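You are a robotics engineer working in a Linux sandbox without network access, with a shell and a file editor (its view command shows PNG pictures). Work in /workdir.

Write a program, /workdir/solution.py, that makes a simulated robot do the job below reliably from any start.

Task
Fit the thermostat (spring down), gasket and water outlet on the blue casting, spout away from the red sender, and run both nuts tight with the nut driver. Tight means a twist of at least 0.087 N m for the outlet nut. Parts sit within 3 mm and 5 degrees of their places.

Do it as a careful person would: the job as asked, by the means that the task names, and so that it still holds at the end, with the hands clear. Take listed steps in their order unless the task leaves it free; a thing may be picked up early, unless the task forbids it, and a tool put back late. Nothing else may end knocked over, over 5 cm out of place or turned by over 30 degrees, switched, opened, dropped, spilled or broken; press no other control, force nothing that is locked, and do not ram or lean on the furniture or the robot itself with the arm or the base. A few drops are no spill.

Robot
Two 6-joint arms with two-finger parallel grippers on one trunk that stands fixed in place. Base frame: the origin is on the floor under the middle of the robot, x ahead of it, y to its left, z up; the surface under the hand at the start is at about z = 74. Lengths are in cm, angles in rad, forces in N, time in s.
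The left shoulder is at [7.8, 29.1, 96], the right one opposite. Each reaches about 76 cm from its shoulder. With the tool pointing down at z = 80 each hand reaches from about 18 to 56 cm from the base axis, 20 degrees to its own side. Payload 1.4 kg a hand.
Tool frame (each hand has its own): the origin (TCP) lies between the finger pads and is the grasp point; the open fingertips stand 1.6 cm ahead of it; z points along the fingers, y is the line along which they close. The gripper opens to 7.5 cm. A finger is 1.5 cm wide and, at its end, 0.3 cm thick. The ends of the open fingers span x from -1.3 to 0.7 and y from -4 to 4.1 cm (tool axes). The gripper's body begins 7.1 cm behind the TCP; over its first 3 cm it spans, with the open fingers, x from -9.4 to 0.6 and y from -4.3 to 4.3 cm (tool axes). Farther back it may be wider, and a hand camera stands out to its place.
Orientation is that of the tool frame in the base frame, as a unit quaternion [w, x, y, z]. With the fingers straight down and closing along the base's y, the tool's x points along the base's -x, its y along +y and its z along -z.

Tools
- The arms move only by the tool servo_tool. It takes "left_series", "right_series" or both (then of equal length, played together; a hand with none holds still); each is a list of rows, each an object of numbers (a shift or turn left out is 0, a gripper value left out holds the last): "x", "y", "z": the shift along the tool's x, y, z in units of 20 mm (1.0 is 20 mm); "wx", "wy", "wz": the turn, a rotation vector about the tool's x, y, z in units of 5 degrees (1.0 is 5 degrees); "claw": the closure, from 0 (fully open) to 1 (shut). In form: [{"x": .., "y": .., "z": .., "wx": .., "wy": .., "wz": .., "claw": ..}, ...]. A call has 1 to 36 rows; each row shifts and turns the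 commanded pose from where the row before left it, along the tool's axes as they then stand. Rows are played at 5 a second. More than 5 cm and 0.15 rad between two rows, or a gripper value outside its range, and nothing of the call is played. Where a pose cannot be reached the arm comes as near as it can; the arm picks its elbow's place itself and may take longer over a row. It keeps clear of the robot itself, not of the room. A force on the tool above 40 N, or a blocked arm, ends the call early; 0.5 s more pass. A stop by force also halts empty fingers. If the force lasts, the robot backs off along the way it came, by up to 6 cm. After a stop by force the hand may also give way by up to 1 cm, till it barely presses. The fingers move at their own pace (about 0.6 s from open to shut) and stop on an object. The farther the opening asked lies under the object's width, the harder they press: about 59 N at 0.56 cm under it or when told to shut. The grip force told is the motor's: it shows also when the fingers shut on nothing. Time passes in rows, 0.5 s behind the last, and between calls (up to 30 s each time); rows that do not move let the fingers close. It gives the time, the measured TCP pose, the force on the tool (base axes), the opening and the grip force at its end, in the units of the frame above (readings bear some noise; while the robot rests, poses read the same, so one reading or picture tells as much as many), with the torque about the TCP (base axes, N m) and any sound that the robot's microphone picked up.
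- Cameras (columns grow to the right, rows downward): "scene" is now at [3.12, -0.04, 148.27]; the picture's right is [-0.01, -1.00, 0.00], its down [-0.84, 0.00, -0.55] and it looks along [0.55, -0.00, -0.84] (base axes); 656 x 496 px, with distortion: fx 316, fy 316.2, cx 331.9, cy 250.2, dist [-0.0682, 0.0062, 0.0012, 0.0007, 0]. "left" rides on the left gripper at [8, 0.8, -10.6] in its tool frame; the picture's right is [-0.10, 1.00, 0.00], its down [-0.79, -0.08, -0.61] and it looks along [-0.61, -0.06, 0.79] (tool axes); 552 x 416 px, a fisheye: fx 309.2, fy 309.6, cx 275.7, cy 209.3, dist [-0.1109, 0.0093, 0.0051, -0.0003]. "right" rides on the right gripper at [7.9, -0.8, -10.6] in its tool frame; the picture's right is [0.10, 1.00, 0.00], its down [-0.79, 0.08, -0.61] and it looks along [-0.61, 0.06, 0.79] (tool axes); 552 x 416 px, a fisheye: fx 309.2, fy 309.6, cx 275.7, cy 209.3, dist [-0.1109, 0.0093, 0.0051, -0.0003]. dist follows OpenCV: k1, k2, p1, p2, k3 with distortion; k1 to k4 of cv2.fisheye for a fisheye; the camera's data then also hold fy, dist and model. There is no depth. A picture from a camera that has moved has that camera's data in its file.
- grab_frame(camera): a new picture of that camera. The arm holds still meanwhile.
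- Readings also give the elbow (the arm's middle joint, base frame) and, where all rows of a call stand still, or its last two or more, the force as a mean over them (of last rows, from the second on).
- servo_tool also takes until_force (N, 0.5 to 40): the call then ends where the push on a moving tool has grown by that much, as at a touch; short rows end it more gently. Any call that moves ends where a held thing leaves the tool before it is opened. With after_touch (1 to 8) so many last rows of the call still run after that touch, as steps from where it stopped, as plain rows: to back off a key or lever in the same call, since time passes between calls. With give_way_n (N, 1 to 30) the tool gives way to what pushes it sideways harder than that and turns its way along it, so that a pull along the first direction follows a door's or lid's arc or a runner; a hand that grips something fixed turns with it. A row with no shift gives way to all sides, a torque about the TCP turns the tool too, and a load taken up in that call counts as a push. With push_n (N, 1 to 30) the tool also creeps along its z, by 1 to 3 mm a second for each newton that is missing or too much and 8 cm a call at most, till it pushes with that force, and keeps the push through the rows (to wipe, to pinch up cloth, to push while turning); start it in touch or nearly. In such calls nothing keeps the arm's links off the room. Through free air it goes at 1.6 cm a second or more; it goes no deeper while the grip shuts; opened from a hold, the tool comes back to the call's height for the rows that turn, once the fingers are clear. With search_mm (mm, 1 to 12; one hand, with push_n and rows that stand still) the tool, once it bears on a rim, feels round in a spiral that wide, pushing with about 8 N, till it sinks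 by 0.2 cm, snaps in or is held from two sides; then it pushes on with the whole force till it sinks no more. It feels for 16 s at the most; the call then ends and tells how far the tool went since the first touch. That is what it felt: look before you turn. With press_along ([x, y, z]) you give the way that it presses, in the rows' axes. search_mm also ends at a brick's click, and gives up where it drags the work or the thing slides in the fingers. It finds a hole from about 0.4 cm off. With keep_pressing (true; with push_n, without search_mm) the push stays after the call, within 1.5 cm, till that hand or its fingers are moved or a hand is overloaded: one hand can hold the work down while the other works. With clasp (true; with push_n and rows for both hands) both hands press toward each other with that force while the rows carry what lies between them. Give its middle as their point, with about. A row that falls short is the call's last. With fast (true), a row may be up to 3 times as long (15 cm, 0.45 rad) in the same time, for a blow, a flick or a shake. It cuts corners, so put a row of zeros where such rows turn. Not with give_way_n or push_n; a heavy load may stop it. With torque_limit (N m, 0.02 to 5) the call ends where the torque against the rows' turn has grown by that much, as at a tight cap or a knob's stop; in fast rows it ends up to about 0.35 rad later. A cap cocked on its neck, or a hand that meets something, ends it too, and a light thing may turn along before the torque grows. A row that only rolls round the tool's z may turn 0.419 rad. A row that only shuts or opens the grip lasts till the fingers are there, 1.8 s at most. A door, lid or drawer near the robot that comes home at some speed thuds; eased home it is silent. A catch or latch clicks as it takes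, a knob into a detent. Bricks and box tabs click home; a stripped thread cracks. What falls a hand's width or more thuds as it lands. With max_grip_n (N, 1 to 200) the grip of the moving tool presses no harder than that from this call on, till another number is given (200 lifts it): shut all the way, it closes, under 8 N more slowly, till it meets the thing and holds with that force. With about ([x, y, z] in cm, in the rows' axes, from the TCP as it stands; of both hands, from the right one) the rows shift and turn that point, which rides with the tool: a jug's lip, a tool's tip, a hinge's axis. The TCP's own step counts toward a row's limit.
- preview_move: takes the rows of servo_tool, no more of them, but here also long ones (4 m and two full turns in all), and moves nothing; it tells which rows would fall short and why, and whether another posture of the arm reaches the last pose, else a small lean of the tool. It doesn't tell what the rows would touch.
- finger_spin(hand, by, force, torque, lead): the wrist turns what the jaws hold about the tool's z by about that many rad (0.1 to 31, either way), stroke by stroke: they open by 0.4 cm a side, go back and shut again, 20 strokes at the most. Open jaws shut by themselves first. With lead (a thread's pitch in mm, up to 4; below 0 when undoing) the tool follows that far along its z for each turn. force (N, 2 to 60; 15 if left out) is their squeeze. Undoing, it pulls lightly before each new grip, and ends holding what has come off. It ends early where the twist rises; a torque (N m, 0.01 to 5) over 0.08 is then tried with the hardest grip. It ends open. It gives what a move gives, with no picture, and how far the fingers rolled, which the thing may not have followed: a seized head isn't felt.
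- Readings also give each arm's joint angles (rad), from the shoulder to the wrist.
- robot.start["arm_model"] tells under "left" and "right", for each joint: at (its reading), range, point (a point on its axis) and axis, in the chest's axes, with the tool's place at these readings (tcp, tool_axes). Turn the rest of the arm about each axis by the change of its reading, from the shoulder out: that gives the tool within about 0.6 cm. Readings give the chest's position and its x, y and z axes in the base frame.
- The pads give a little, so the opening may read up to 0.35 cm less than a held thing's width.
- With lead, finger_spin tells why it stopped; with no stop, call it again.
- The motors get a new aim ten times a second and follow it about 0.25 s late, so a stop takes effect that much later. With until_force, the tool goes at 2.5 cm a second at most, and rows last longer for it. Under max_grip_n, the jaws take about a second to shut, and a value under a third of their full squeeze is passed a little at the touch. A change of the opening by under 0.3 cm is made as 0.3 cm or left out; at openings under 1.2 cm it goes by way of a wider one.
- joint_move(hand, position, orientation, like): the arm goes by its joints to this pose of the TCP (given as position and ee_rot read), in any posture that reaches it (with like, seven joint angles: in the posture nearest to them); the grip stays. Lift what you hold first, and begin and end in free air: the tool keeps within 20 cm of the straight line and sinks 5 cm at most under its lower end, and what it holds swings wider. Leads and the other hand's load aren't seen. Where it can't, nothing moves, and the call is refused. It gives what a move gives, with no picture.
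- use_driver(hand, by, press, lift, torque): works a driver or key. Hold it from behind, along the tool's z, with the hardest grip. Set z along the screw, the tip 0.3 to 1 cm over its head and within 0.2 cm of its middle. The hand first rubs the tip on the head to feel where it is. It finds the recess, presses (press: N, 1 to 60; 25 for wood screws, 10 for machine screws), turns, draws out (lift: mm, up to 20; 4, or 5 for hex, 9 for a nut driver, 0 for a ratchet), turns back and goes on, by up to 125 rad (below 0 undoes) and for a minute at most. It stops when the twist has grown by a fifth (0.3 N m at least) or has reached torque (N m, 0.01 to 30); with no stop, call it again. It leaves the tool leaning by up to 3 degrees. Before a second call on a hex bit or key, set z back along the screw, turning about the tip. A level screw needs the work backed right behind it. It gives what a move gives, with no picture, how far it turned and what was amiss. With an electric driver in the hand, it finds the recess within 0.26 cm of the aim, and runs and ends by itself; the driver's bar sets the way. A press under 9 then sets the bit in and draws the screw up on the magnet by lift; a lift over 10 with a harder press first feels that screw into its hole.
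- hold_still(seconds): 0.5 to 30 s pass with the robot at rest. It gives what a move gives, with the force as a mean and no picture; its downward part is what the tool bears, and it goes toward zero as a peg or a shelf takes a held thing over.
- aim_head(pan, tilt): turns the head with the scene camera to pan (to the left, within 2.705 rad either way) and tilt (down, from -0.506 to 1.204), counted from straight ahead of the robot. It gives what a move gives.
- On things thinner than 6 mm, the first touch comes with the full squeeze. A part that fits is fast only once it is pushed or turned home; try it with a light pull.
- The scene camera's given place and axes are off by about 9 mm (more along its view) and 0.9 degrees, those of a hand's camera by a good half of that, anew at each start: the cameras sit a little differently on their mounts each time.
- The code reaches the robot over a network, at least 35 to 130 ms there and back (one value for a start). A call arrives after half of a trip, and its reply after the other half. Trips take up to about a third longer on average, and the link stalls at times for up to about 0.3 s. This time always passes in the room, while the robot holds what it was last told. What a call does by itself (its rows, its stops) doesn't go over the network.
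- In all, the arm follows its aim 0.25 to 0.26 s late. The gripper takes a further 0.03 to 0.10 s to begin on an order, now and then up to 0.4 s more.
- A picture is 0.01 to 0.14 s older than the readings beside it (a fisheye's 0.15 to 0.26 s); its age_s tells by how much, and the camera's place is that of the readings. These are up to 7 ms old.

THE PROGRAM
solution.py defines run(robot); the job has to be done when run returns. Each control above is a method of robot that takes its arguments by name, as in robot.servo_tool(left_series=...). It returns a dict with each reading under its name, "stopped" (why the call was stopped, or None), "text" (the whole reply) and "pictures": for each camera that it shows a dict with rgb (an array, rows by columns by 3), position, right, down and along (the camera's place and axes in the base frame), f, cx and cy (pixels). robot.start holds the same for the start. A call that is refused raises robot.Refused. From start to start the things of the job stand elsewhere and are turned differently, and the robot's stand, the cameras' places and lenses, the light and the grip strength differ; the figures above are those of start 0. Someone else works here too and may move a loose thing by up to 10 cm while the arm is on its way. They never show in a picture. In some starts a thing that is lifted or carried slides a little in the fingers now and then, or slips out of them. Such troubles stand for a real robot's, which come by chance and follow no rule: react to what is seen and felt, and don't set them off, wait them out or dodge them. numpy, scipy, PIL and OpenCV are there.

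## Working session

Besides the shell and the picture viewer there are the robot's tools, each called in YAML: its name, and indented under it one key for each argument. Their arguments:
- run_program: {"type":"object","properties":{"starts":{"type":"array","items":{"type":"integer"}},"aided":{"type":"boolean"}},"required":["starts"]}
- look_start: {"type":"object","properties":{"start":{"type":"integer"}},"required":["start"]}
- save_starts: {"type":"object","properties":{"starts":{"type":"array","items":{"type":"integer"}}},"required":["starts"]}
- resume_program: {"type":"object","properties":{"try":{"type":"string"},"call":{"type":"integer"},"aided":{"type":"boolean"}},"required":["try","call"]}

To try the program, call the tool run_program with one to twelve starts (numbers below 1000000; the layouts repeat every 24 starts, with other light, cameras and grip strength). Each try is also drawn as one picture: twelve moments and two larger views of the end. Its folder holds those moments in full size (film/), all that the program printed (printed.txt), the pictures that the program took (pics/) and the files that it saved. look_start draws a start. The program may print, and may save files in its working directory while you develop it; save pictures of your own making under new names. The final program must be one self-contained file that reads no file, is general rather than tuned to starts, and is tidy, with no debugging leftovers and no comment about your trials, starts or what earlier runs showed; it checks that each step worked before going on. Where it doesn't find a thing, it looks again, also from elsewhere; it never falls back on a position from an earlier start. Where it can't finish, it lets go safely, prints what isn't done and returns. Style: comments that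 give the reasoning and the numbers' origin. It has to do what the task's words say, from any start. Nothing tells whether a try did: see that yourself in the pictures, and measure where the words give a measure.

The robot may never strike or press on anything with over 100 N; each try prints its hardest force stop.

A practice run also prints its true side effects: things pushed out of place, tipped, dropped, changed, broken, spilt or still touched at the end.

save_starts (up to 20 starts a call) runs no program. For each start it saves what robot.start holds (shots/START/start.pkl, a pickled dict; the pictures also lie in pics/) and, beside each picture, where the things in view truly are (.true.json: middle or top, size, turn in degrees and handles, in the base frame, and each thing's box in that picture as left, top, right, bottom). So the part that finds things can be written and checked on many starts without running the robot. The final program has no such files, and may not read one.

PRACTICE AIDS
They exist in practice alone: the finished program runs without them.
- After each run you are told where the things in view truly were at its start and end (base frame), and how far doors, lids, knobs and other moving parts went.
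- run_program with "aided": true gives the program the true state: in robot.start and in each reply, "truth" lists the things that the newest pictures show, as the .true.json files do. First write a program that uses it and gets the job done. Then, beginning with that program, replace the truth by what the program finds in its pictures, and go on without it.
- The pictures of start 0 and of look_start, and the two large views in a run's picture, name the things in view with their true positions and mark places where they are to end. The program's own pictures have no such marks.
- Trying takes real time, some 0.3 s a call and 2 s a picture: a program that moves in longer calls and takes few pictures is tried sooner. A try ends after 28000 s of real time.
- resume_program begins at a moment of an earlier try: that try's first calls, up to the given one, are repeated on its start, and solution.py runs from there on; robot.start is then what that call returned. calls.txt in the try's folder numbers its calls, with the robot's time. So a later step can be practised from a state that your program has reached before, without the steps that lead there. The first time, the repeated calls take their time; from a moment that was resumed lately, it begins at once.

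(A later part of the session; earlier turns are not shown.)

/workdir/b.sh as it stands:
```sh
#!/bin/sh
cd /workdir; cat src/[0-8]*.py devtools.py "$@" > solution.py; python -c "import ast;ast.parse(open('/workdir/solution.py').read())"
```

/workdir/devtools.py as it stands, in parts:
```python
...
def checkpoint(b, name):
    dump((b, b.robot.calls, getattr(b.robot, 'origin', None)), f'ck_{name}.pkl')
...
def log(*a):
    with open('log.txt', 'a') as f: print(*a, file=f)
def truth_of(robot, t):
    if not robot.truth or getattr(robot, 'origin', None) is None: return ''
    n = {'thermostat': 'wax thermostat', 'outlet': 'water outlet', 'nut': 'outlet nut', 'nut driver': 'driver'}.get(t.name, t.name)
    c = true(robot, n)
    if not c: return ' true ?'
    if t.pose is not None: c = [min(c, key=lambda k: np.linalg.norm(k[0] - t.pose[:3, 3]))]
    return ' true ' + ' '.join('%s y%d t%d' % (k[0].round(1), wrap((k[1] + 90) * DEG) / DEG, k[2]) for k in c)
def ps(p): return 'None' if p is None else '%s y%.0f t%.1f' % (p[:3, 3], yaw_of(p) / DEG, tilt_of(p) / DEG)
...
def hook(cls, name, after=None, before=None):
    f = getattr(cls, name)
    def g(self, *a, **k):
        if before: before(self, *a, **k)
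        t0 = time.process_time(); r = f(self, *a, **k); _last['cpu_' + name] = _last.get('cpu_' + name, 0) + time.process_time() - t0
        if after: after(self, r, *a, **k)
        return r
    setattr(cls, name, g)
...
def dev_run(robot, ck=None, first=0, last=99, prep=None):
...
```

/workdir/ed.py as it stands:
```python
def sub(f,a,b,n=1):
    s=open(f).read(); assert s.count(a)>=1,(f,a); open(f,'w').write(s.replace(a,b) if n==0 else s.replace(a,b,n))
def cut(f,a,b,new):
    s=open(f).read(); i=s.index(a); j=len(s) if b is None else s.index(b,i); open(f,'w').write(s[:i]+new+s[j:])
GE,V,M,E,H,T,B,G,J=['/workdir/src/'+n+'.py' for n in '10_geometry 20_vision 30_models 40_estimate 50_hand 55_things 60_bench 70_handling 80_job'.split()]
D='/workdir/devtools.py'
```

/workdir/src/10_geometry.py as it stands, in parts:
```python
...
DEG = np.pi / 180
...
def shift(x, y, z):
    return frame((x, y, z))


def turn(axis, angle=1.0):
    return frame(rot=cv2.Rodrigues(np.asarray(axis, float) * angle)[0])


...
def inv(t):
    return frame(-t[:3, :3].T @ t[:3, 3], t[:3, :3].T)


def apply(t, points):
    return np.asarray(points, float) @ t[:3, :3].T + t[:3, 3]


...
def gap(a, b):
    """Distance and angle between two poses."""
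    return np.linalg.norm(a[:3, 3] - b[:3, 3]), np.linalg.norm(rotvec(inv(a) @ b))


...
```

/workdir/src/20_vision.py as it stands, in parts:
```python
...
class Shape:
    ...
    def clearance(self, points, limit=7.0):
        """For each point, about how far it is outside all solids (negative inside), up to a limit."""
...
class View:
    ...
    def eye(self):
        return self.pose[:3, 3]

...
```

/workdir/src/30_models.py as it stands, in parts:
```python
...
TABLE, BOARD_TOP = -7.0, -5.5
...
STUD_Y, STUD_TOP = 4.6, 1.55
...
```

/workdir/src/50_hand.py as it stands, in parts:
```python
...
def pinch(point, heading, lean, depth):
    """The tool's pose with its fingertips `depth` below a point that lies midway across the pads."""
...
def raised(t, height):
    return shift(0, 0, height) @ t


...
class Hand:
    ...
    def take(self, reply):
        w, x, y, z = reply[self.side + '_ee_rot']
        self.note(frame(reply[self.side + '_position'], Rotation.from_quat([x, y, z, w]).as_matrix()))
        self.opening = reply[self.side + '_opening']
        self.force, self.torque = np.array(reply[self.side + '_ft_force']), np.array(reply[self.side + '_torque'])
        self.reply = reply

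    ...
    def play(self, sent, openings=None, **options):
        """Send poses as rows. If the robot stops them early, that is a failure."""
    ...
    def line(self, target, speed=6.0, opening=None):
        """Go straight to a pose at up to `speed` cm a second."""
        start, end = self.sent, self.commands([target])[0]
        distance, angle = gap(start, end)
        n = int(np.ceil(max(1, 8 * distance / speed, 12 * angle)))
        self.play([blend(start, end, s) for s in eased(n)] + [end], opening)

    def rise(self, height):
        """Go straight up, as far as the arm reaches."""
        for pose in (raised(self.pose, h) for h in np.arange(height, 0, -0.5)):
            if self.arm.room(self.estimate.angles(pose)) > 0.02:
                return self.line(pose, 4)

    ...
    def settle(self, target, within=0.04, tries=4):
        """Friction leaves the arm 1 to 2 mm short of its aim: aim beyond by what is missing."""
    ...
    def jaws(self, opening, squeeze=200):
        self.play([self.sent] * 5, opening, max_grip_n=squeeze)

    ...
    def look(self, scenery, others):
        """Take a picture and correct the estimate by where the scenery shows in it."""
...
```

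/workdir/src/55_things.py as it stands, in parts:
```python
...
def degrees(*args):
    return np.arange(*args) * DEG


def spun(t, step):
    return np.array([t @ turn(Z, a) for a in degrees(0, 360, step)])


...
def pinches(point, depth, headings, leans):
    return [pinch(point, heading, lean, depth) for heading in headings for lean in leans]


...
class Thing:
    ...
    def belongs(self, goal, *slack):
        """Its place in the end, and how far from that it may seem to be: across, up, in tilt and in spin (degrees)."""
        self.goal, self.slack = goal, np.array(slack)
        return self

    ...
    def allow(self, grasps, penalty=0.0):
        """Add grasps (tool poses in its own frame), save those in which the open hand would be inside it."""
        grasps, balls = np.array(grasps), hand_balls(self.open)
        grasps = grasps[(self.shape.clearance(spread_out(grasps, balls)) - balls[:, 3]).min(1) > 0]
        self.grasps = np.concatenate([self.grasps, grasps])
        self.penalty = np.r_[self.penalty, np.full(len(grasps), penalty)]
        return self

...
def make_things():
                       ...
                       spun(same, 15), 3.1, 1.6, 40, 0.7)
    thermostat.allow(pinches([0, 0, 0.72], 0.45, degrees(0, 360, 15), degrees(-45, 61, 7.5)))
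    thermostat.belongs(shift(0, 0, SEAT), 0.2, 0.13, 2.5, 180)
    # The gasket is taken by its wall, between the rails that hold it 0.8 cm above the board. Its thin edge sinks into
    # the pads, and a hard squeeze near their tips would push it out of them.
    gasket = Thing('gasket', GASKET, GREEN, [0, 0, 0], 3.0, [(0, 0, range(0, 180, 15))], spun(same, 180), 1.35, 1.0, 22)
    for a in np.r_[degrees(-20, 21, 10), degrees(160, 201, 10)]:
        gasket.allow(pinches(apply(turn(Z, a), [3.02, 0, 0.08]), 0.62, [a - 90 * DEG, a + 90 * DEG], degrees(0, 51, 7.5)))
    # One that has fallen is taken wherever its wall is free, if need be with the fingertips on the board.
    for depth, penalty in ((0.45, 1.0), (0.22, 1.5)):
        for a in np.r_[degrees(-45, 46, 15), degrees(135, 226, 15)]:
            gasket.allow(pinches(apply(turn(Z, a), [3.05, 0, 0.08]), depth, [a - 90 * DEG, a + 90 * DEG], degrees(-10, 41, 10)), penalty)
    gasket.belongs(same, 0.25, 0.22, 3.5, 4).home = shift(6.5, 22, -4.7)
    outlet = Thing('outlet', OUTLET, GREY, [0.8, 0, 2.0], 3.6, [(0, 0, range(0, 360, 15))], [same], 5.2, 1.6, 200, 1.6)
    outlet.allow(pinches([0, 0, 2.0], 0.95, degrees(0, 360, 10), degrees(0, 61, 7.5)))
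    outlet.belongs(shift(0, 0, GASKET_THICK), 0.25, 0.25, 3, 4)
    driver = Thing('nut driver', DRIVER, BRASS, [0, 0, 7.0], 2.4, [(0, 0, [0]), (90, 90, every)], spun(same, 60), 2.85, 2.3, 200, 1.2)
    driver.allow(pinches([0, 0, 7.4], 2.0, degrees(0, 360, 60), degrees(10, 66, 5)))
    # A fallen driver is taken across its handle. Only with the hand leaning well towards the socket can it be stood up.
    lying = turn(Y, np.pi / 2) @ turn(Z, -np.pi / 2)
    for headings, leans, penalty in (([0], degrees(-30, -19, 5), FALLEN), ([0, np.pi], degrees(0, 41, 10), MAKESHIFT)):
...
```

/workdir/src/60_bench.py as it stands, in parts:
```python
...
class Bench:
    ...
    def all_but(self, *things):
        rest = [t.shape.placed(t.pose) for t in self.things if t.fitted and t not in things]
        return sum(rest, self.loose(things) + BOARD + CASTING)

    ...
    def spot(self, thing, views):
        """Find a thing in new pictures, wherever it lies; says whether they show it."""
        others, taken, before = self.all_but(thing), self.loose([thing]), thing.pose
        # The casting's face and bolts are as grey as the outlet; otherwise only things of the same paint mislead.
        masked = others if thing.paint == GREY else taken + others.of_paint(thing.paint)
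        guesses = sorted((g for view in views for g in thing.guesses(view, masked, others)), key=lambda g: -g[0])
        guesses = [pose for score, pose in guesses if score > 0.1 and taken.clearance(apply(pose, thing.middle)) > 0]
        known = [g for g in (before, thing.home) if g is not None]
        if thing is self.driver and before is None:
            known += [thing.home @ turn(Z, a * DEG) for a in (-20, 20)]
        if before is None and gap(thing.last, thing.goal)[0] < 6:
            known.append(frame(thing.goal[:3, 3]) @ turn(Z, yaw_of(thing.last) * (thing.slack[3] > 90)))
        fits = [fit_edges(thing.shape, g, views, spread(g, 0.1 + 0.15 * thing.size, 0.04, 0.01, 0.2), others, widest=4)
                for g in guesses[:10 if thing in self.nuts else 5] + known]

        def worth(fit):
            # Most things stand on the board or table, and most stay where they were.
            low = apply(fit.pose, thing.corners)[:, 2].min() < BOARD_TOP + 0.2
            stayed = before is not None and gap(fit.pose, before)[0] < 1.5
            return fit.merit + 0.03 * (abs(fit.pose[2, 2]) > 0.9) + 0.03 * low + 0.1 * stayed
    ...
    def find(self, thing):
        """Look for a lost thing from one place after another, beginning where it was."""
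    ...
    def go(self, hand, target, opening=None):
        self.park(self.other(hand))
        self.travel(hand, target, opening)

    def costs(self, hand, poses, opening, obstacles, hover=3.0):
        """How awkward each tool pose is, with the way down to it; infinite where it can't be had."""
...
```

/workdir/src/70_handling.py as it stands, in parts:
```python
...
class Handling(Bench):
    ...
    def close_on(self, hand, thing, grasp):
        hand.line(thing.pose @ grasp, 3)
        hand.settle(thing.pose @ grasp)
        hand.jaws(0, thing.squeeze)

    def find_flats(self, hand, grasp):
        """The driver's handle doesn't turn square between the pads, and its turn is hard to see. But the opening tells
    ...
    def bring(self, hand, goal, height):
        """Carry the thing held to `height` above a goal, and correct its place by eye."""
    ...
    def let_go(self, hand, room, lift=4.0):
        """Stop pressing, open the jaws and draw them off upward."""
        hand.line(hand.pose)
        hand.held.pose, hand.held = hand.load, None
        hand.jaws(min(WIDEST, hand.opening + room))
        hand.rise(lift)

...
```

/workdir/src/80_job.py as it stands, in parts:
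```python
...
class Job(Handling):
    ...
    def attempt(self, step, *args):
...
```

```bash
cd /workdir; for s in 20 5 53 9 28; do echo "#### $s"; sed -n '/== 1/,$p' runs/044_start$s/log.txt | grep -v "TEXT" | cut -c1-170; done; grep -h "closed gasket" runs/044*/log.txt | tr '\n' ' '
```

```text
#### 20
== 1 fitting the gasket call 68 t=140 real 202
[68]  plan gasket left pen 0.0 lean 30 q [ -8.  50.  -8. -56. -29. -60.] -> [-36.  48. -16. -56. -19. -32.] goal
[71]   POOR LOOK left 0.58 616
[71]  spot gasket [ 6.54 22.04 -4.62] y-1 t0.1  true [ 6.5 22.  -4.6] y0 t0
[71]  plan gasket left pen 0.0 lean 30 q [ -8.  50.  -8. -56. -29. -60.] -> [-36.  48. -17. -56. -19. -32.] goal
[73]   POOR LOOK left 0.55 525
  closed gasket 1.27
[81]   held [ 6.47 22.21 -0.25] y2 t0.1 m 0.89 0.89 dg [-0.09  0.18  0.11] F [-1.1  0.4 -0.8]  true [ 6.5 22.1 -0.3] y2 t0
[81]  pick gasket True 1.25
[83]   held [-0.24 -0.06  3.98] y0 t0.2 m 0.79 0.78 0.79 dg [-0.03  0.02  0.01] F [-0.2  0.4  2.1]  true [-0.2 -0.1  4. ] y0 t0
[85]   held [-0.17 -0.11  2.07] y0 t0.1 m 0.75 0.75 0.75 dg [ 0.    0.01 -0.01] F [-3.4  2.8  1.2]  true [-0.1 -0.2  2.1] y0 t1
[89]  rubbed 0.2 2 [-0.2   0.08  1.12] y-0 t0.4
[90]   held [-0.15  0.11  1.05] y0 t0.3 m 0.73 0.75 0.75 dg [-0.    0.01 -0.01] F [ 2.4 -2.1  0.1]  true [-0.1  0.   1.1] y0 t1
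[91]  rubbed 0.08 0.5 [-0.18  0.07  0.49] y0 t0.4
[95]  check gasket [-0.08  0.05  0.02] y0 t0.7 m 0.95  true [-0.1  0.   0.1] y0 t0
real 278 cpu 45 {'cpu_costs': 1, 'cpu_travel': 1, 'cpu_look': 15, 'cpu_spot': 15, 'cpu_plan': 2, 'cpu_close_on': 0, 'cpu_find': 3, 'cpu_lift': 0, 'cpu_pick': 3, 'cpu_rub'
#### 5
== 1 fitting the gasket call 47 t=101 real 157
[47]  plan gasket left pen 0.0 lean 15 q [ -1.  51. -14. -43. -15. -78.] -> [-30.  44. -14. -42. -12. -49.] goal
[49]   look jump left [ 0.01 -0.27  0.11] 0.65
[49]  spot gasket [ 6.5  22.04 -4.59] y-0 t0.4  true [ 6.5 22.  -4.6] y0 t0
[49]  plan gasket left pen 0.0 lean 23 q [  1.  49.  -8. -50. -22. -70.] -> [-29.  39.  -4. -55. -15. -39.] goal
  closed gasket 1.18
[59]   held [ 6.41 22.46 -0.18] y7 t1.7 m 0.92 0.90 dg [-0.16  0.28  0.03] F [ 0.9  0.  -1.4]  true [ 6.5 22.3 -0.3] y6 t2
[59]  pick gasket True 1.18
[60] STOPPED stopped in row 14 (left hand): the held thing left the tool; the commanded pose is now the measured one
  FAIL the left arm was stopped: stopped in row 14 (left hand): the held thing left the tool; the commanded pose is now the measured one
[65]  FIND gasket
[67]  spot gasket [ 5.22 -2.09 -4.4 ] y2 t0.3  true [0.  0.2 1.6] y2 t0
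[69]  spot gasket None  true [0.  0.2 1.6] y2 t0
[69]  plan gasket left pen 0.0 lean 38 q [-19.  63. -31. -55. -32. -52.] -> [-19.  45. -11. -57. -33. -55.] goal
[71]  spot gasket None  true [0.  0.2 1.6] y2 t0
[71]  FIND gasket
[73]  spot gasket [-0.1   0.24  1.68] y3 t0.3  true [-0.1  0.2  1.6] y2 t0
[75]  spot gasket [-0.1   0.24  1.66] y3 t0.2  true [-0.1  0.2  1.6] y2 t0
[75]  plan gasket left pen 0.0 lean 15 q [-31.  43. -14. -44. -10. -36.] -> [-31.  45. -14. -44. -11. -38.] goal
[77]  spot gasket [-0.09  0.3   1.68] y3 t0.2  true [-0.1  0.2  1.6] y2 t0
[77]  plan gasket left pen 0.0 lean 15 q [-30.  44. -15. -43. -10. -36.] -> [-30.  45. -14. -44. -10. -38.] goal
  closed gasket 0.0
[87]  pick gasket False 2.32
[87]  plan gasket left pen 0.0 lean 15 q [-30.  43. -15. -43. -10. -36.] -> [-30.  45. -14. -44. -10. -38.] goal
[89]  spot gasket [-1.74  0.71  0.63] y18 t15.3  true [-1.7  0.7  0.6] y17 t15
[89]  plan gasket left pen 0.0 lean 52 q [ -20.   27.   31. -109.  -21.  -25.] -> [-19.  41.  -4. -66. -29. -44.] goal
[91]  spot gasket [-1.76  0.73  0.58] y18 t15.4  true [-1.7  0.7  0.6] y17 t15
[91]  plan gasket left pen 0.0 lean 52 q [ -19.   27.   32. -110.  -21.  -25.] -> [-19.  41.  -3. -66. -29. -44.] goal
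  closed gasket 1.22
[101]   held [-1.9   0.96  4.85] y15 t15.3 m 0.91 0.90 dg [-0.08  0.18  0.05] F [ 0.2 -0.1 -3.3]  true [-1.9  0.9  4.8] y13 t15
[101]  pick gasket True 1.22
[103]   held [0.05 0.23 4.11] y0 t0.2 m 0.88 0.89 dg [0.   0.04 0.  ] F [-7.   3.3  0.2]  true [0.1 0.2 4.1] y0 t0
[105]   held [-0.04  0.14  2.06] y0 t0.1 m 0.89 0.88 dg [-0.   -0.01 -0.  ] F [2.8 0.  1.4]  true [0.  0.1 2. ] y0 t0
[109]  rubbed 0.2 2 [-0.05  0.13  1.17] y0 t0.5
[110]   held [-0.11  0.09  1.15] y-0 t0.6 m 0.88 0.88 dg [-0.   -0.01 -0.01] F [-0.9  0.1 -0.2]  true [-0.1  0.   1.1] y0 t1
[111]  rubbed 0.08 0.5 [-0.01  0.07  0.5 ] y0 t0.2
[115]  check gasket [-0.04  0.01  0.02] y-0 t0.1 m 0.99  true [ 0.  -0.1  0.1] y0 t0
real 295 cpu 47 {'cpu_costs': 3, 'cpu_travel': 1, 'cpu_look': 19, 'cpu_spot': 16, 'cpu_plan': 3, 'cpu_close_on': 0, 'cpu_lift': 0, 'cpu_pick': 5, 'cpu_rub': 0, 'cpu_find'
#### 53
== 1 fitting the gasket call 69 t=138 real 207
[69]  plan gasket left pen 0.0 lean 15 q [ -1.  51. -13. -44. -15. -78.] -> [-30.  44. -13. -43. -12. -49.] goal
[71]  spot gasket [ 6.51 22.04 -4.59] y-0 t0.3  true [ 6.5 22.  -4.6] y0 t0
[71]  plan gasket left pen 0.0 lean 23 q [  1.  49.  -8. -50. -22. -70.] -> [-29.  39.  -4. -55. -15. -39.] goal
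[73]   look jump left [-0.   -0.24 -0.08] 0.61
  closed gasket 1.29
[81]   held [ 6.44 22.29 -0.3 ] y2 t1.0 m 0.89 0.91 dg [-0.07  0.18  0.01] F [ 3.9  0.2 -2. ]  true [ 6.5 22.2 -0.4] y2 t1
[81]  pick gasket True 1.28
[83]   held [-0.16 -0.02  3.97] y1 t0.6 m 0.83 0.84 dg [-0.01  0.04 -0.01] F [-5.7  2.3  0.2]  true [-0.1 -0.1  4. ] y0 t1
[85]   held [0.04 0.01 2.24] y1 t0.4 m 0.80 0.82 dg [-0.01  0.    0.01] F [-0.9 -0.1  2.5]  true [ 0.1 -0.1  2.2] y0 t1
[89]  rubbed 0.2 2 [-0.2   0.1   1.07] y0 t0.5
[90]   held [-0.17  0.14  0.99] y0 t1.2 m 0.83 0.84 dg [-0.01  0.03 -0.03] F [ 3.4 -1.6  1. ]  true [-0.1  0.   0.9] y0 t2
[91]  rubbed 0.08 0.5 [-0.12 -0.05  0.59] y0 t0.5
[95]  check gasket [-0.09  0.    0.14] y0 t0.7 m 0.94  true [ 0.  -0.1  0.1] y0 t0
real 262 cpu 36 {'cpu_costs': 1, 'cpu_travel': 1, 'cpu_look': 14, 'cpu_spot': 12, 'cpu_plan': 1, 'cpu_close_on': 0, 'cpu_lift': 0, 'cpu_pick': 3, 'cpu_find': 2, 'cpu_rub'
#### 9
== 1 fitting the gasket call 44 t=97 real 176
[44]  plan gasket left pen 0.0 lean 22 q [ -5.  54. -17. -41. -21. -77.] -> [-33.  49. -21. -42. -16. -48.] goal
[46]   look jump left [ 0.01 -0.21  0.14] 0.64
[46]  spot gasket [ 6.52 22.03 -4.61] y-0 t0.5  true [ 6.5 22.  -4.6] y0 t0
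[46]  plan gasket left pen 0.0 lean 23 q [ -6.  52. -13. -48. -19. -66.] -> [-34.  48. -19. -46. -12. -37.] goal
  closed gasket 1.3
[56]   held [ 6.38 22.29 -0.27] y4 t0.3 m 0.93 0.93 dg [-0.15  0.34  0.06] F [ 6.4 -0.2 -0.8]  true [ 6.4 22.2 -0.3] y4 t0
[56]  pick gasket True 1.28
[57] STOPPED stopped in row 7 (left hand): the held thing left the tool; the commanded pose is now the measured one
  FAIL the left arm was stopped: stopped in row 7 (left hand): the held thing left the tool; the commanded pose is now the measured one
[62]  FIND gasket
[64]  spot gasket [ 5.73 18.08 -5.51] y45 t7.4  true [ 5.3 18.  -4.8] y45 t172
[66]  spot gasket [ 5.31 17.99 -4.79] y45 t8.4  true [ 5.3 18.  -4.8] y45 t172
[66]  plan gasket left pen 0.0 lean 15 q [-15.  51. -12. -50.  -8. -53.] -> [-31.  54. -31. -26. -21. -82.] goal
[68]  spot gasket [ 5.31 17.98 -4.77] y45 t8.4  true [ 5.3 18.  -4.8] y45 t172
[68]  plan gasket left pen 0.0 lean 15 q [-15.  51. -12. -50.  -8. -53.] -> [-31.  54. -31. -26. -21. -82.] goal
  closed gasket 1.32
[78]   held [ 5.28 17.99 -0.25] y48 t8.5 m 0.93 0.93 dg [0.03 0.05 0.21] F [-0.3 -0.3 -1.2]  true [ 5.3 18.  -0.2] y49 t172
[78]  pick gasket True 1.32
[80]   look jump left [-0.17  0.03 -0.23] 0.66
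[80]   held [-0.1   0.17  3.72] y0 t0.2 m 0.96 0.96 dg [-0.    0.01  0.03] F [-7.8  4.3 -1.5]  true [0.  0.1 3.8] y0 t180
[82]   held [ 0.19 -0.08  2.2 ] y0 t0.5 m 0.93 0.92 dg [ 0. -0. -0.] F [ 2.1 -1.1  0.8]  true [0.2 0.  2.2] y0 t179
[86]  rubbed 0.2 2 [-0.07  0.01  1.23] y-0 t0.4
[87]   held [-0.05  0.03  1.22] y-0 t0.3 m 0.91 0.91 dg [0.   0.01 0.01] F [-5.7  3.6 -0.3]  true [0.  0.  1.3] y0 t180
[89]  rubbed 0.08 0.5 [ 0.02 -0.02  0.69] y-0 t0.1
[93]  check gasket [0.02 0.   0.02] y-0 t0.3 m 0.95  true [ 0.  -0.1  0.1] y0 t180
real 266 cpu 37 {'cpu_costs': 1, 'cpu_travel': 1, 'cpu_look': 15, 'cpu_spot': 13, 'cpu_plan': 1, 'cpu_close_on': 0, 'cpu_lift': 0, 'cpu_pick': 4, 'cpu_rub': 0, 'cpu_find'
#### 28
== 1 fitting the gasket call 64 t=140 real 212
[64]  plan gasket left pen 0.0 lean 30 q [  9.  63. -35. -35. -31. -78.] -> [-18.  42.  -8. -55. -25. -49.] goal
[66]   look jump left [-0.02 -0.24  0.13] 0.66
[66]  spot gasket [ 6.53 22.03 -4.62] y-0 t0.0  true [ 6.5 22.  -4.6] y0 t0
[66]  plan gasket left pen 0.0 lean 30 q [  9.  63. -35. -35. -30. -78.] -> [-18.  43.  -8. -55. -24. -49.] goal
  closed gasket 1.25
[74]   held [ 6.18 22.46 -0.33] y7 t3.3 m 0.88 0.90 dg [-0.17  0.32  0.17] F [ 0.8  0.2 -1.9]  true [ 6.2 22.4 -0.4] y6 t3
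[74]  pick gasket True 1.25
[76]   held [-0.1   0.12  3.97] y0 t0.2 m 0.87 0.88 dg [-0.01  0.02  0.02] F [ 4.4 -0.3  1. ]  true [0. 0. 4.] y0 t1
[78]   held [-0.09 -0.    2.22] y0 t0.1 m 0.81 0.83 dg [-0.  0. -0.] F [-0.8  0.2  1.2]  true [ 0.  -0.1  2.2] y0 t1
[82]  rubbed 0.2 2 [-0.19  0.15  1.27] y0 t0.2
[83]   held [-0.15  0.11  1.23] y0 t0.2 m 0.83 0.85 dg [-0.    0.01  0.01] F [ 3.6 -0.2  0.2]  true [-0.1  0.   1.2] y0 t1
[85]  rubbed 0.08 0.5 [-0.12  0.08  0.58] y0 t0.3
[89]  check gasket [-0.09  0.04  0.08] y0 t0.6 m 0.96  true [ 0.  -0.1  0.1] y0 t0
real 272 cpu 40 {'cpu_costs': 0, 'cpu_travel': 1, 'cpu_look': 16, 'cpu_spot': 14, 'cpu_plan': 1, 'cpu_close_on': 0, 'cpu_lift': 0, 'cpu_pick': 3, 'cpu_rub': 0}
  closed gasket 1.27   closed gasket 1.13   closed gasket 1.27   closed gasket 1.25   closed gasket 1.29   closed gasket 1.3   closed gasket 1.34   closed gasket 1.18   closed gasket 0.0   closed gasket 1.22   closed gasket 1.29   closed gasket 1.26   closed gasket 1.29   closed gasket 1.3   closed gasket 1.32 
```

```bash
cd /workdir && grep "== 1" runs/044_start61/log.txt runs/044_start24/log.txt runs/044_start65/log.txt; cat > xe.py <<'E'
def run(robot):
    hook(Handling, 'close_on', lambda s, r, h, t, g: log('  closed', t.name, h.opening, h.force, ps(inv(t.pose @ g) @ h.pose)))
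    def prep(job):
        g = job.gasket
        goal = shift(9, 12.5, BOARD_TOP + 1.2) @ turn(Z, -40 * DEG)
        hand, goal = job.take(g, goal[None, None])
        job.bring(hand, goal, 0)
        job.let_go(hand, 1.0)
        g.last, g.pose = g.pose, None
        checkpoint(job, 'flat'); log('== flat call', job.robot.calls)
    dev_run(robot, '/workdir/runs/044_start61/ck_1.pkl', first=1, last=2, prep=prep)
E
./b.sh xe.py
```

```text
runs/044_start61/log.txt:== 1 fitting the gasket call 47 t=99 real 169
runs/044_start24/log.txt:== 1 fitting the gasket call 47 t=100 real 162
runs/044_start65/log.txt:== 1 fitting the gasket call 47 t=97 real 149
```

resume_program:
  try: "044_start61"
  call: 47
  aided: true

```text
start 61: the program ran to its end; ended at 308 s after 159 calls; force stops 0; side effects: none; picture: runs/045_start61/film.png
truly, at the start (base frame, cm): brass wax thermostat middle [37.0, 17.2, 75.8], turned 142.0 degrees; outlet gasket middle [56.0, 24.0, 76.4], turned -90.0 degrees; water outlet middle [56.4, -18.0, 79.2], turned -90.0 degrees; outlet nut middle [35.7, -16.5, 74.4], turned -121.0 degrees; outlet nut middle [37.5, -6.1, 74.4], turned -31.0 degrees; stubby nut driver middle [46.0, -27.0, 80.4], turned -90.0 degrees; water jacket casting middle [48.7, 3.0, 79.0], turned -90.0 degrees; thermostat parts board middle [54.5, 2.0, 76.2], turned -90.0 degrees
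truly, at the end (base frame, cm): brass wax thermostat middle [49.6, 2.0, 80.1], turned 142.0 degrees; outlet gasket middle [60.1, 15.9, 75.6], turned -153.0 degrees; water outlet middle [56.4, -18.0, 79.2], turned -90.0 degrees; outlet nut middle [35.7, -16.5, 74.4], turned -121.0 degrees; outlet nut middle [37.5, -6.1, 74.4], turned -31.0 degrees; thermostat parts board middle [54.5, 2.0, 76.2], turned -90.0 degrees; water jacket casting middle [48.7, 3.0, 79.0], turned -90.0 degrees; thermostat leaflet middle [81.0, 2.0, 87.3], turned -90.0 degrees; stubby nut driver middle [46.0, -27.0, 80.4], turned -90.0 degrees
Trying again, since the left arm was stopped: stopped in row 3 (left hand): the held thing left the tool; the commanded pose is now the measured one.
Trying again, since the left arm was stopped: stopped in row 1 (left hand): the held thing left the tool; the commanded pose is now the measured one.
Trying again, since the left arm was stopped: stopped in row 2 (left hand): the held thing left the tool; the commanded pose is now the measured one.
Trying again, since the left arm was stopped: stopped in row 1 (left hand): the held thing left the tool; the commanded pose is now the measured one.
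Trying again, since the left arm was stopped: stopped in row 3 (left hand): the held thing left the tool; the commanded pose is now the measured one.
Trying again, since the left arm was stopped: stopped in row 2 (left hand): the held thing left the tool; the commanded pose is now the measured one.
FAILED fitting the gasket Failed('the left arm was stopped: stopped in row 1 (left hand): the held thing left the tool; the commanded pose is now the measured one')
```

```bash
cd /workdir && grep -v TEXT runs/045_start61/log.txt | cut -c1-170
```

```text
[47]  plan gasket left pen 0.0 lean 23 q [-10.  54. -18. -38.  22.  89.] -> [-17.  58. -27. -46.  18.  54.] goal
[49]  spot gasket [ 6.53 22.02 -4.65] y0 t0.8  true [ 6.5 22.  -4.6] y0 t0
[49]  plan gasket left pen 0.0 lean 31 q [-12.  51. -11. -46.  30.  81.] -> [-18.  52. -14. -61.  21.  44.] goal
[51]   look jump left [ 0.05  0.23 -0.09] 0.66
  closed gasket 1.16 [ 5.9 -2.3  1.9] [-0.12  0.08 -0.01] y0 t0.3
[59]   held [ 6.22 21.59 -0.37] y-6 t1.8 m 0.84 0.82 dg [-0.18 -0.29  0.05] F [ 1.5 -1.4 -2.4]  true [ 6.3 21.7 -0.4] y-6 t1
[59]  pick gasket True 1.16
[61]   held [ 8.96 12.66 -2.03] y-40 t0.3 m 0.88 0.93 dg [-0.03 -0.04  0.03] F [-1.6  0.6  1.4]  true [ 9.1 12.7 -2.1] y-38 t1
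[63]   held [ 8.94 12.44 -4.15] y-40 t0.4 m 0.88 0.91 dg [-0.01 -0.01  0.01] F [-0.5  1.1  0.8]  true [ 9.1 12.5 -4.2] y-40 t1
== flat call 68
== 1 fitting the gasket call 68 t=133 real 31
[68]  FIND gasket
[70]  spot gasket [ 9.11 12.55 -5.52] y141 t0.8  true [ 9.1 12.5 -5.4] y-38 t0
[72]  spot gasket [ 9.11 12.53 -5.52] y141 t1.0  true [ 9.1 12.5 -5.4] y-38 t0
[72]  plan gasket left pen 1.5 lean 31 q [-16.  51.  -9. -74.  10.  18.] -> [-38.  50. -23. -32.  29.  81.] goal
[74]  spot gasket [ 9.17 12.53 -5.49] y141 t0.8  true [ 9.1 12.5 -5.4] y-38 t0
[74]  plan gasket left pen 1.5 lean 31 q [-15.  51.  -9. -73.  10.  18.] -> [-38.  50. -23. -32.  29.  81.] goal
[82] STOPPED stopped in row 3 (left hand): the held thing left the tool; the commanded pose is now the measured one
  FAIL the left arm was stopped: stopped in row 3 (left hand): the held thing left the tool; the commanded pose is now the measured one
[87]  plan gasket left pen 1.5 lean 31 q [-16.  52.  -9. -73.  10.  18.] -> [-38.  49. -23. -32.  29.  81.] goal
[89]  spot gasket [ 9.28 12.49 -5.46] y138 t1.0  true [ 9.3 12.5 -5.4] y-42 t0
[89]  plan gasket left pen 1.5 lean 31 q [-15.  52.  -9. -74.   8.  15.] -> [-38.  50. -23. -32.  30.  81.] goal
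  closed gasket 0.0 [-4.4  0.9  1.2] [-0.11  0.03 -0.07] y0 t0.3
[99]  pick gasket False 2.31
[99]  plan gasket left pen 1.5 lean 31 q [-15.  52. -10. -73.   9.  15.] -> [-38.  50. -23. -32.  29.  81.] goal
[101]  spot gasket [ 9.28 12.72 -5.45] y138 t0.6  true [ 9.3 12.7 -5.4] y-42 t0
[101]  plan gasket left pen 1.5 lean 31 q [-15.  52. -10. -73.   8.  14.] -> [-38.  50. -23. -32.  30.  81.] goal
  closed gasket 0.0 [ 4.  -0.8  2.3] [-0.15 -0.05 -0.02] y0 t0.2
[111]  pick gasket False 2.31
[111]  plan gasket left pen 1.5 lean 30 q [-15.  52. -10. -73.   8.  14.] -> [-38.  50. -23. -32.  30.  81.] goal
[113]  spot gasket [ 9.31 12.9  -5.43] y137 t0.4  true [ 9.3 12.9 -5.4] y-42 t0
[113]  plan gasket left pen 1.5 lean 30 q [-15.  52. -10. -73.   8.  14.] -> [-38.  49. -23. -32.  30.  81.] goal
[121] STOPPED stopped in row 1 (left hand): the held thing left the tool; the commanded pose is now the measured one
  FAIL the left arm was stopped: stopped in row 1 (left hand): the held thing left the tool; the commanded pose is now the measured one
[126]  plan gasket left pen 1.5 lean 30 q [-15.  52. -10. -73.   8.  14.] -> [-38.  50. -23. -32.  30.  81.] goal
[128]  spot gasket [ 9.48 13.13 -5.42] y133 t0.4  true [ 9.5 13.1 -5.4] y-47 t0
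[128]  plan gasket left pen 1.5 lean 30 q [-14.  52. -11. -73.   6.  10.] -> [-38.  50. -23. -32.  30.  81.] goal
[136] STOPPED stopped in row 2 (left hand): the held thing left the tool; the commanded pose is now the measured one
  FAIL the left arm was stopped: stopped in row 2 (left hand): the held thing left the tool; the commanded pose is now the measured one
[141]  plan gasket left pen 1.5 lean 30 q [-14.  52. -11. -73.   6.  10.] -> [-38.  50. -23. -32.  30.  81.] goal
[143]  spot gasket [ 9.75 13.19 -5.5 ] y128 t0.8  true [ 9.7 13.2 -5.4] y-51 t0
[143]  plan gasket left pen 1.5 lean 31 q [-13.  53. -12. -73.   3.   5.] -> [-38.  50. -23. -32.  30.  81.] goal
[151] STOPPED stopped in row 1 (left hand): the held thing left the tool; the commanded pose is now the measured one
  FAIL the left arm was stopped: stopped in row 1 (left hand): the held thing left the tool; the commanded pose is now the measured one
[156]  plan gasket left pen 1.5 lean 31 q [-13.  53. -12. -73.   3.   5.] -> [-38.  50. -23. -32.  30.  81.] goal
[158]  spot gasket [ 9.99 13.39 -5.47] y125 t0.7  true [10.  13.3 -5.4] y-54 t0
[158]  plan gasket left pen 1.5 lean 31 q [-12.  54. -13. -72.   1.   2.] -> [-38.  49. -23. -32.  30.  81.] goal
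[166] STOPPED stopped in row 3 (left hand): the held thing left the tool; the commanded pose is now the measured one
  FAIL the left arm was stopped: stopped in row 3 (left hand): the held thing left the tool; the commanded pose is now the measured one
[171]  plan gasket left pen 1.5 lean 31 q [-12.  54. -14. -72.   1.   2.] -> [-38.  50. -23. -32.  30.  81.] goal
[173]  spot gasket [10.06 13.38 -5.49] y124 t0.7  true [10.  13.4 -5.4] y-57 t0
[173]  plan gasket left pen 1.5 lean 31 q [-12.  54. -14. -72.   0.   0.] -> [-38.  50. -23. -32.  30.  81.] goal
[181] STOPPED stopped in row 2 (left hand): the held thing left the tool; the commanded pose is now the measured one
  FAIL the left arm was stopped: stopped in row 2 (left hand): the held thing left the tool; the commanded pose is now the measured one
[186]  plan gasket left pen 1.5 lean 31 q [-12.  54. -14. -72.   0.   0.] -> [-38.  50. -23. -32.  30.  81.] goal
[188]  spot gasket [10.35 13.44 -5.45] y120 t0.7  true [10.3 13.4 -5.4] y-60 t0
[188]  plan gasket left pen 1.5 lean 31 q [-12.  55. -16. -71.  -2.  -4.] -> [-38.  49. -23. -32.  30.  81.] goal
  closed gasket 0.0 [-6.4  2.3  1.2] [-0.23 -0.06  0.06] y0 t0.1
[198]  pick gasket False 2.31
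[198]  plan gasket left pen 1.5 lean 31 q [-12.  55. -16. -71.  -2.  -4.] -> [-38.  50. -23. -32.  30.  81.] goal
[200]  spot gasket [10.49 13.76 -5.43] y119 t0.7  true [10.5 13.7 -5.4] y-60 t0
[200]  plan gasket left pen 1.5 lean 31 q [-11.  55. -17. -71.  -2.  -4.] -> [-38.  50. -23. -32.  30.  81.] goal
[205] STOPPED stopped in row 1 (left hand): the held thing left the tool; the commanded pose is now the measured one
  FAIL the left arm was stopped: stopped in row 1 (left hand): the held thing left the tool; the commanded pose is now the measured one
Traceback (most recent call last):
  File "solution.py", line 2102, in dev_run
    job.attempt(step)
    ~~~~~~~~~~~^^^^^^
  File "solution.py", line 1935, in attempt
    return step(*args)
  File "solution.py", line 1715, in fit_gasket
    hand, goal = self.take(self.gasket, spun(shift(0, 0, 0.68), 180)[:, None])
                 ~~~~~~~~~^^^^^^^^^^^^^^^^^^^^^^^^^^^^^^^^^^^^^^^^^^^^^^^^^^^^
  File "solution.py", line 1497, in take
    if not self.pick(hand, thing, grasp):
           ~~~~~~~~~^^^^^^^^^^^^^^^^^^^^
  File "solution.py", line 2033, in g
    t0 = time.process_time(); r = f(self, *a, **k); _last['cpu_' + name] = _last.get('cpu_' + name, 0) + time.process_time() - t0
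                                  ~^^^^^^^^^^^^^^^
  File "solution.py", line 1514, in pick
    self.close_on(hand, thing, grasp)
    ~~~~~~~~~~~~~^^^^^^^^^^^^^^^^^^^^
  File "solution.py", line 2033, in g
    t0 = time.process_time(); r = f(self, *a, **k); _last['cpu_' + name] = _last.get('cpu_' + name, 0) + time.process_time() - t0
                                  ~^^^^^^^^^^^^^^^
  File "solution.py", line 1541, in close_on
    hand.jaws(0, thing.squeeze)
    ~~~~~~~~~^^^^^^^^^^^^^^^^^^
  File "solution.py", line 966, in jaws
    self.play([self.sent] * 5, opening, max_grip_n=squeeze)
    ~~~~~~~~~^^^^^^^^^^^^^^^^^^^^^^^^^^^^^^^^^^^^^^^^^^^^^^
  File "solution.py", line 894, in play
    raise Failed(f'the {self.side} arm was stopped: {stopped}')
<run_path>.Failed: the left arm was stopped: stopped in row 1 (left hand): the held thing left the tool; the commanded pose is now the measured one

real 182 cpu 22 {'cpu_costs': 2, 'cpu_plan': 2, 'cpu_travel': 0, 'cpu_look': 9, 'cpu_spot': 5, 'cpu_close_on': 0, 'cpu_lift': 0, 'cpu_pick': 3, 'cpu_find': 2}
```

```bash
cd /workdir && cat > xe.py <<'E'
def run(robot):
    def prep(job):
        g = job.gasket; hand = job.hands[0]
        job.find(g)
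        for lean, depth, squeeze in [(0, 0.5, 10), (0, 0.5, 20), (10, 0.5, 10), (25, 0.5, 10), (0, 0.8, 6), (-8, 0.5, 10), (10, 0.8, 20), (40, 0.5, 10)]:
            gs = np.array([pinch(apply(turn(Z, a), [3.02, 0, 0.0]), a + s * 90 * DEG, lean * DEG, 0) for a in (0, np.pi) for s in (-1, 1)])
            c = job.costs(hand, g.pose @ gs, g.open, job.all_but(g) + job.room)
            if np.isinf(c.min()): log('no', lean); continue
            gr = gs[c.argmin()]
            job.go(hand, raised(g.pose @ gr, 2.5), g.open)
            job.spot(g, [job.look(hand)])
            try:
                hand.line(raised(g.pose @ gr, 0.4), 3); hand.settle(raised(g.pose @ gr, 0.4))
                f0 = hand.force
                hand.line(raised(g.pose @ gr, -depth), 2)
                log('TRY', lean, depth, squeeze, 'F', hand.force - f0, 'at', (hand.pose - g.pose @ gr)[:3, 3])
                hand.play([hand.sent] * 10, 0, max_grip_n=squeeze)
                log('  opening', hand.opening, hand.reply['left_grip_force'])
                hand.line(raised(g.pose @ gr, 2), 2)
                job.look(hand)
                log('  lifted', hand.opening, truth_of(job.robot, g))
                hand.line(raised(g.pose @ gr, 0.3), 2)
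            except Failed: pass
            hand.jaws(g.open); hand.rise(3); job.spot(g, [job.look(hand)])
    dev_run(robot, '/workdir/runs/045_start61/ck_flat.pkl', first=1, last=1, prep=prep)
E
./b.sh xe.py
```

```text
(no output)
```

resume_program:
  try: "045_start61"
  call: 68
  aided: true

```text
start 61: the program ran to its end; ended at 258 s after 76 calls; force stops 0; side effects: none; picture: runs/046_start61/film.png
truly, at the start (base frame, cm): brass wax thermostat middle [37.0, 17.2, 75.8], turned 142.0 degrees; outlet gasket middle [56.0, 24.0, 76.4], turned -90.0 degrees; water outlet middle [56.4, -18.0, 79.2], turned -90.0 degrees; outlet nut middle [35.7, -16.5, 74.4], turned -121.0 degrees; outlet nut middle [37.5, -6.1, 74.4], turned -31.0 degrees; stubby nut driver middle [46.0, -27.0, 80.4], turned -90.0 degrees; water jacket casting middle [48.7, 3.0, 79.0], turned -90.0 degrees; thermostat parts board middle [54.5, 2.0, 76.2], turned -90.0 degrees
truly, at the end (base frame, cm): brass wax thermostat middle [49.6, 2.0, 80.1], turned 142.0 degrees; outlet gasket middle [59.5, 14.7, 75.6], turned -109.0 degrees; water outlet middle [56.4, -18.0, 79.2], turned -90.0 degrees; outlet nut middle [35.7, -16.5, 74.4], turned -121.0 degrees; outlet nut middle [37.5, -6.1, 74.4], turned -31.0 degrees; thermostat parts board middle [54.5, 2.0, 76.2], turned -90.0 degrees; water jacket casting middle [48.7, 3.0, 79.0], turned -90.0 degrees; thermostat leaflet middle [81.0, 2.0, 87.3], turned -90.0 degrees; stubby nut driver middle [46.0, -27.0, 80.4], turned -90.0 degrees
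DONE
```

```bash
cd /workdir && grep -v "TEXT\|spot\|STOPPED" runs/046_start61/log.txt | cut -c1-170
```

```text
[68]  FIND gasket
[74]   look jump left [-0.17 -0.2  -0.13] 0.82
TRY 0 0.5 10 F [-5.8  2.1  1.9] at [ 0.05 -0.02 -0.23]
  opening 1.29 10.5
  lifted 1.29  true [ 9.3 12.8 -3.5] y-31 t1
TRY 0 0.5 20 F [-1.4  0.8  5.6] at [ 0.17 -0.03 -0.2 ]
  opening 1.29 16.3
  lifted 1.29  true [ 9.5 12.6 -3.4] y-29 t0
TRY 10 0.5 10 F [-10.2   4.6   1.2] at [ 0.26 -0.05 -0.26]
  opening 1.22 7.7
  lifted 1.22  true [ 9.5 12.4 -3.6] y-31 t2
[116]   look jump left [-0.15 -0.23 -0.09] 0.74
no 25
TRY 0 0.8 6 F [16.5 -6.8  5.3] at [ 0.16  0.02 -0.32]
  opening 1.33 8.4
  lifted 1.33  true [ 9.6 12.6 -3.3] y-27 t1
TRY -8 0.5 10 F [-2.8  1.6  3.1] at [ 0.16 -0.05 -0.21]
  FAIL the left arm was stopped: stopped in row 1 (left hand): the held thing left the tool; the commanded pose is now the measured one
no 10
no 40
```

```bash
cd /workdir && sed -i 's/for lean, depth, squeeze in .*/for lean, depth, squeeze in [(20, 0.55, 22), (30, 0.55, 22), (10, 0.55, 22), (20, 0.55, 10), (30, 0.55, 10), (0, 0.55, 22), (15, 0.8, 22), (30, 0.8, 22), (40, 0.55, 10), (5, 0.55, 22)]:/; s/for a in (0, np.pi) for s/for a in np.r_[degrees(-30, 31, 15), degrees(150, 211, 15)] for s/' xe.py && ./b.sh xe.py
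```

```text
(no output)
```

resume_program:
  try: "045_start61"
  call: 68
  aided: true

```text
start 61: the program ran to its end; ended at 391 s after 148 calls; force stops 0; side effects: none; picture: runs/047_start61/film.png
truly, at the start (base frame, cm): brass wax thermostat middle [37.0, 17.2, 75.8], turned 142.0 degrees; outlet gasket middle [56.0, 24.0, 76.4], turned -90.0 degrees; water outlet middle [56.4, -18.0, 79.2], turned -90.0 degrees; outlet nut middle [35.7, -16.5, 74.4], turned -121.0 degrees; outlet nut middle [37.5, -6.1, 74.4], turned -31.0 degrees; stubby nut driver middle [46.0, -27.0, 80.4], turned -90.0 degrees; water jacket casting middle [48.7, 3.0, 79.0], turned -90.0 degrees; thermostat parts board middle [54.5, 2.0, 76.2], turned -90.0 degrees
truly, at the end (base frame, cm): brass wax thermostat middle [49.6, 2.0, 80.1], turned 142.0 degrees; outlet gasket middle [57.3, 15.1, 75.6], turned -134.0 degrees; water outlet middle [56.4, -18.0, 79.2], turned -90.0 degrees; outlet nut middle [35.7, -16.5, 74.4], turned -121.0 degrees; outlet nut middle [37.5, -6.1, 74.4], turned -31.0 degrees; water jacket casting middle [48.7, 3.0, 79.0], turned -90.0 degrees; thermostat parts board middle [54.5, 2.0, 76.2], turned -90.0 degrees; thermostat leaflet middle [81.0, 2.0, 87.3], turned -90.0 degrees; stubby nut driver middle [46.0, -27.0, 80.4], turned -90.0 degrees
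DONE
```

```bash
cd /workdir && grep -v "TEXT\|spot\|STOPPED" runs/047_start61/log.txt | cut -c1-120
```

```text
[68]  FIND gasket
TRY 20 0.55 22 F [11.2 -3.3  5. ] at [-0.05 -0.08 -0.18]
  opening 1.16 21.2
  lifted 1.16  true [ 9.  12.6 -3.7] y-40 t0
TRY 30 0.55 22 F [ 4.2 -0.8  2.4] at [-0.07 -0.12 -0.29]
  opening 1.12 24.6
  lifted 1.12  true [ 9.1 12.5 -3.6] y-38 t0
TRY 10 0.55 22 F [2.7 0.  3.6] at [ 0.09 -0.08 -0.25]
  opening 1.19 21.5
  FAIL the left arm was stopped: stopped in row 7 (left hand): the held thing left the tool; the commanded pose is now t
TRY 20 0.55 10 F [ 8.1 -1.7  4.3] at [-0.09  0.   -0.33]
  opening 1.16 8.0
  FAIL the left arm was stopped: stopped in row 7 (left hand): the held thing left the tool; the commanded pose is now t
TRY 30 0.55 10 F [-12.2   6.3   4.1] at [ 0.05  0.05 -0.25]
  opening 1.16 17.9
  lifted 1.16  true [ 8.  12.7 -3.5] y-51 t1
TRY 0 0.55 22 F [-2.  -0.9  5.4] at [-0.04 -0.   -0.3 ]
  opening 1.26 18.2
  lifted 1.26  true [ 8.2 12.8 -3.4] y-49 t0
TRY 15 0.8 22 F [ 0.3 -0.1  9.1] at [ 0.12  0.11 -0.32]
  opening 1.16 20.2
  FAIL the left arm was stopped: stopped in row 7 (left hand): the held thing left the tool; the commanded pose is now t
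TRY 30 0.8 22 F [ 1.7 -0.7  6.1] at [-0.06  0.02 -0.35]
  opening 1.12 24.1
  lifted 1.12  true [ 8.1 12.9 -3.5] y-44 t1
[188]   look jump left [0.13 0.21 0.01] 0.83
TRY 40 0.55 10 F [-2.7  1.2  4.9] at [-0.12  0.07 -0.26]
  opening 1.16 17.8
  lifted 1.16  true [ 8.  13.  -3.4] y-44 t0
TRY 5 0.55 22 F [10.3 -4.4  1.4] at [ 0.07  0.04 -0.24]
  opening 0.0 43.2
  lifted 0.0  true [ 7.8 13.1 -5.4] y-44 t0
```

```bash
cd /workdir && python3 - <<'E'
from ed import *
cut(T,"    # One that has fallen is taken wherever","    gasket.belongs(","""    # One that has fallen is taken wherever its wall is free. Off a bare top it only comes with the fingertips
    # pressed on that top, best with their whole width.
    for depth, leans, penalty in ((0.62, degrees(-10, 41, 10), 1.0), (0.1, [0], 1.5), (0.1, degrees(20, 41, 10), 2.2)):
        for a in np.r_[degrees(-45, 46, 15), degrees(135, 226, 15)]:
            gasket.allow(pinches(apply(turn(Z, a), [3.05, 0, 0.08]), depth, [a - 90 * DEG, a + 90 * DEG], leans), penalty)
""")
sub(G,"""        hand.settle(thing.pose @ grasp)
        hand.jaws(0, thing.squeeze)""","""        hand.settle(thing.pose @ grasp)
        if thing is self.gasket and apply(grasp, [0.72, 0, 1.6])[2] > -0.2:
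            hand.line(raised(thing.pose @ grasp, -0.6), 2)      # the fingertips press on the top with about 5 N
        hand.jaws(0, thing.squeeze)""")
sub(B,"""        if before is None and gap(thing.last, thing.goal)[0] < 6:
""","""        if thing is self.gasket and before is None:
            known.append(raised(thing.goal, STUD_TOP))
        if before is None and gap(thing.last, thing.goal)[0] < 6:
""")
E
cat > xe.py <<'E'
def run(robot):
    hook(Handling, 'close_on', lambda s, r, h, t, g: log('  closed', t.name, h.opening))
    def prep(job):
        g = job.gasket
        job.attempt(job.fit_thermostat)
        rng = np.random.default_rng(int(abs(job.robot.start['left_position'][0]) * 1000))
        def drop():
            for _ in range(50):
                goal = shift(rng.uniform(0, 11), rng.uniform(10, 17), BOARD_TOP + 3) @ turn(Z, rng.uniform(-60, 60) * DEG)
                if job.all_but(g).clearance(apply(goal, g.corners)).min() > 0.3:
                    hand, goal = job.take(g, (goal @ spun(np.eye(4), 180))[:, None])
                    job.bring(hand, goal, 0)
                    job.let_go(hand, 1.0)
                    return
        job.attempt(drop)
        g.last, g.pose = g.pose, None
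        checkpoint(job, 'flat'); log('== flat call', job.robot.calls)
    dev_run(robot, first=1, last=2, prep=prep)
E
./b.sh xe.py
```

```text
(no output)
```

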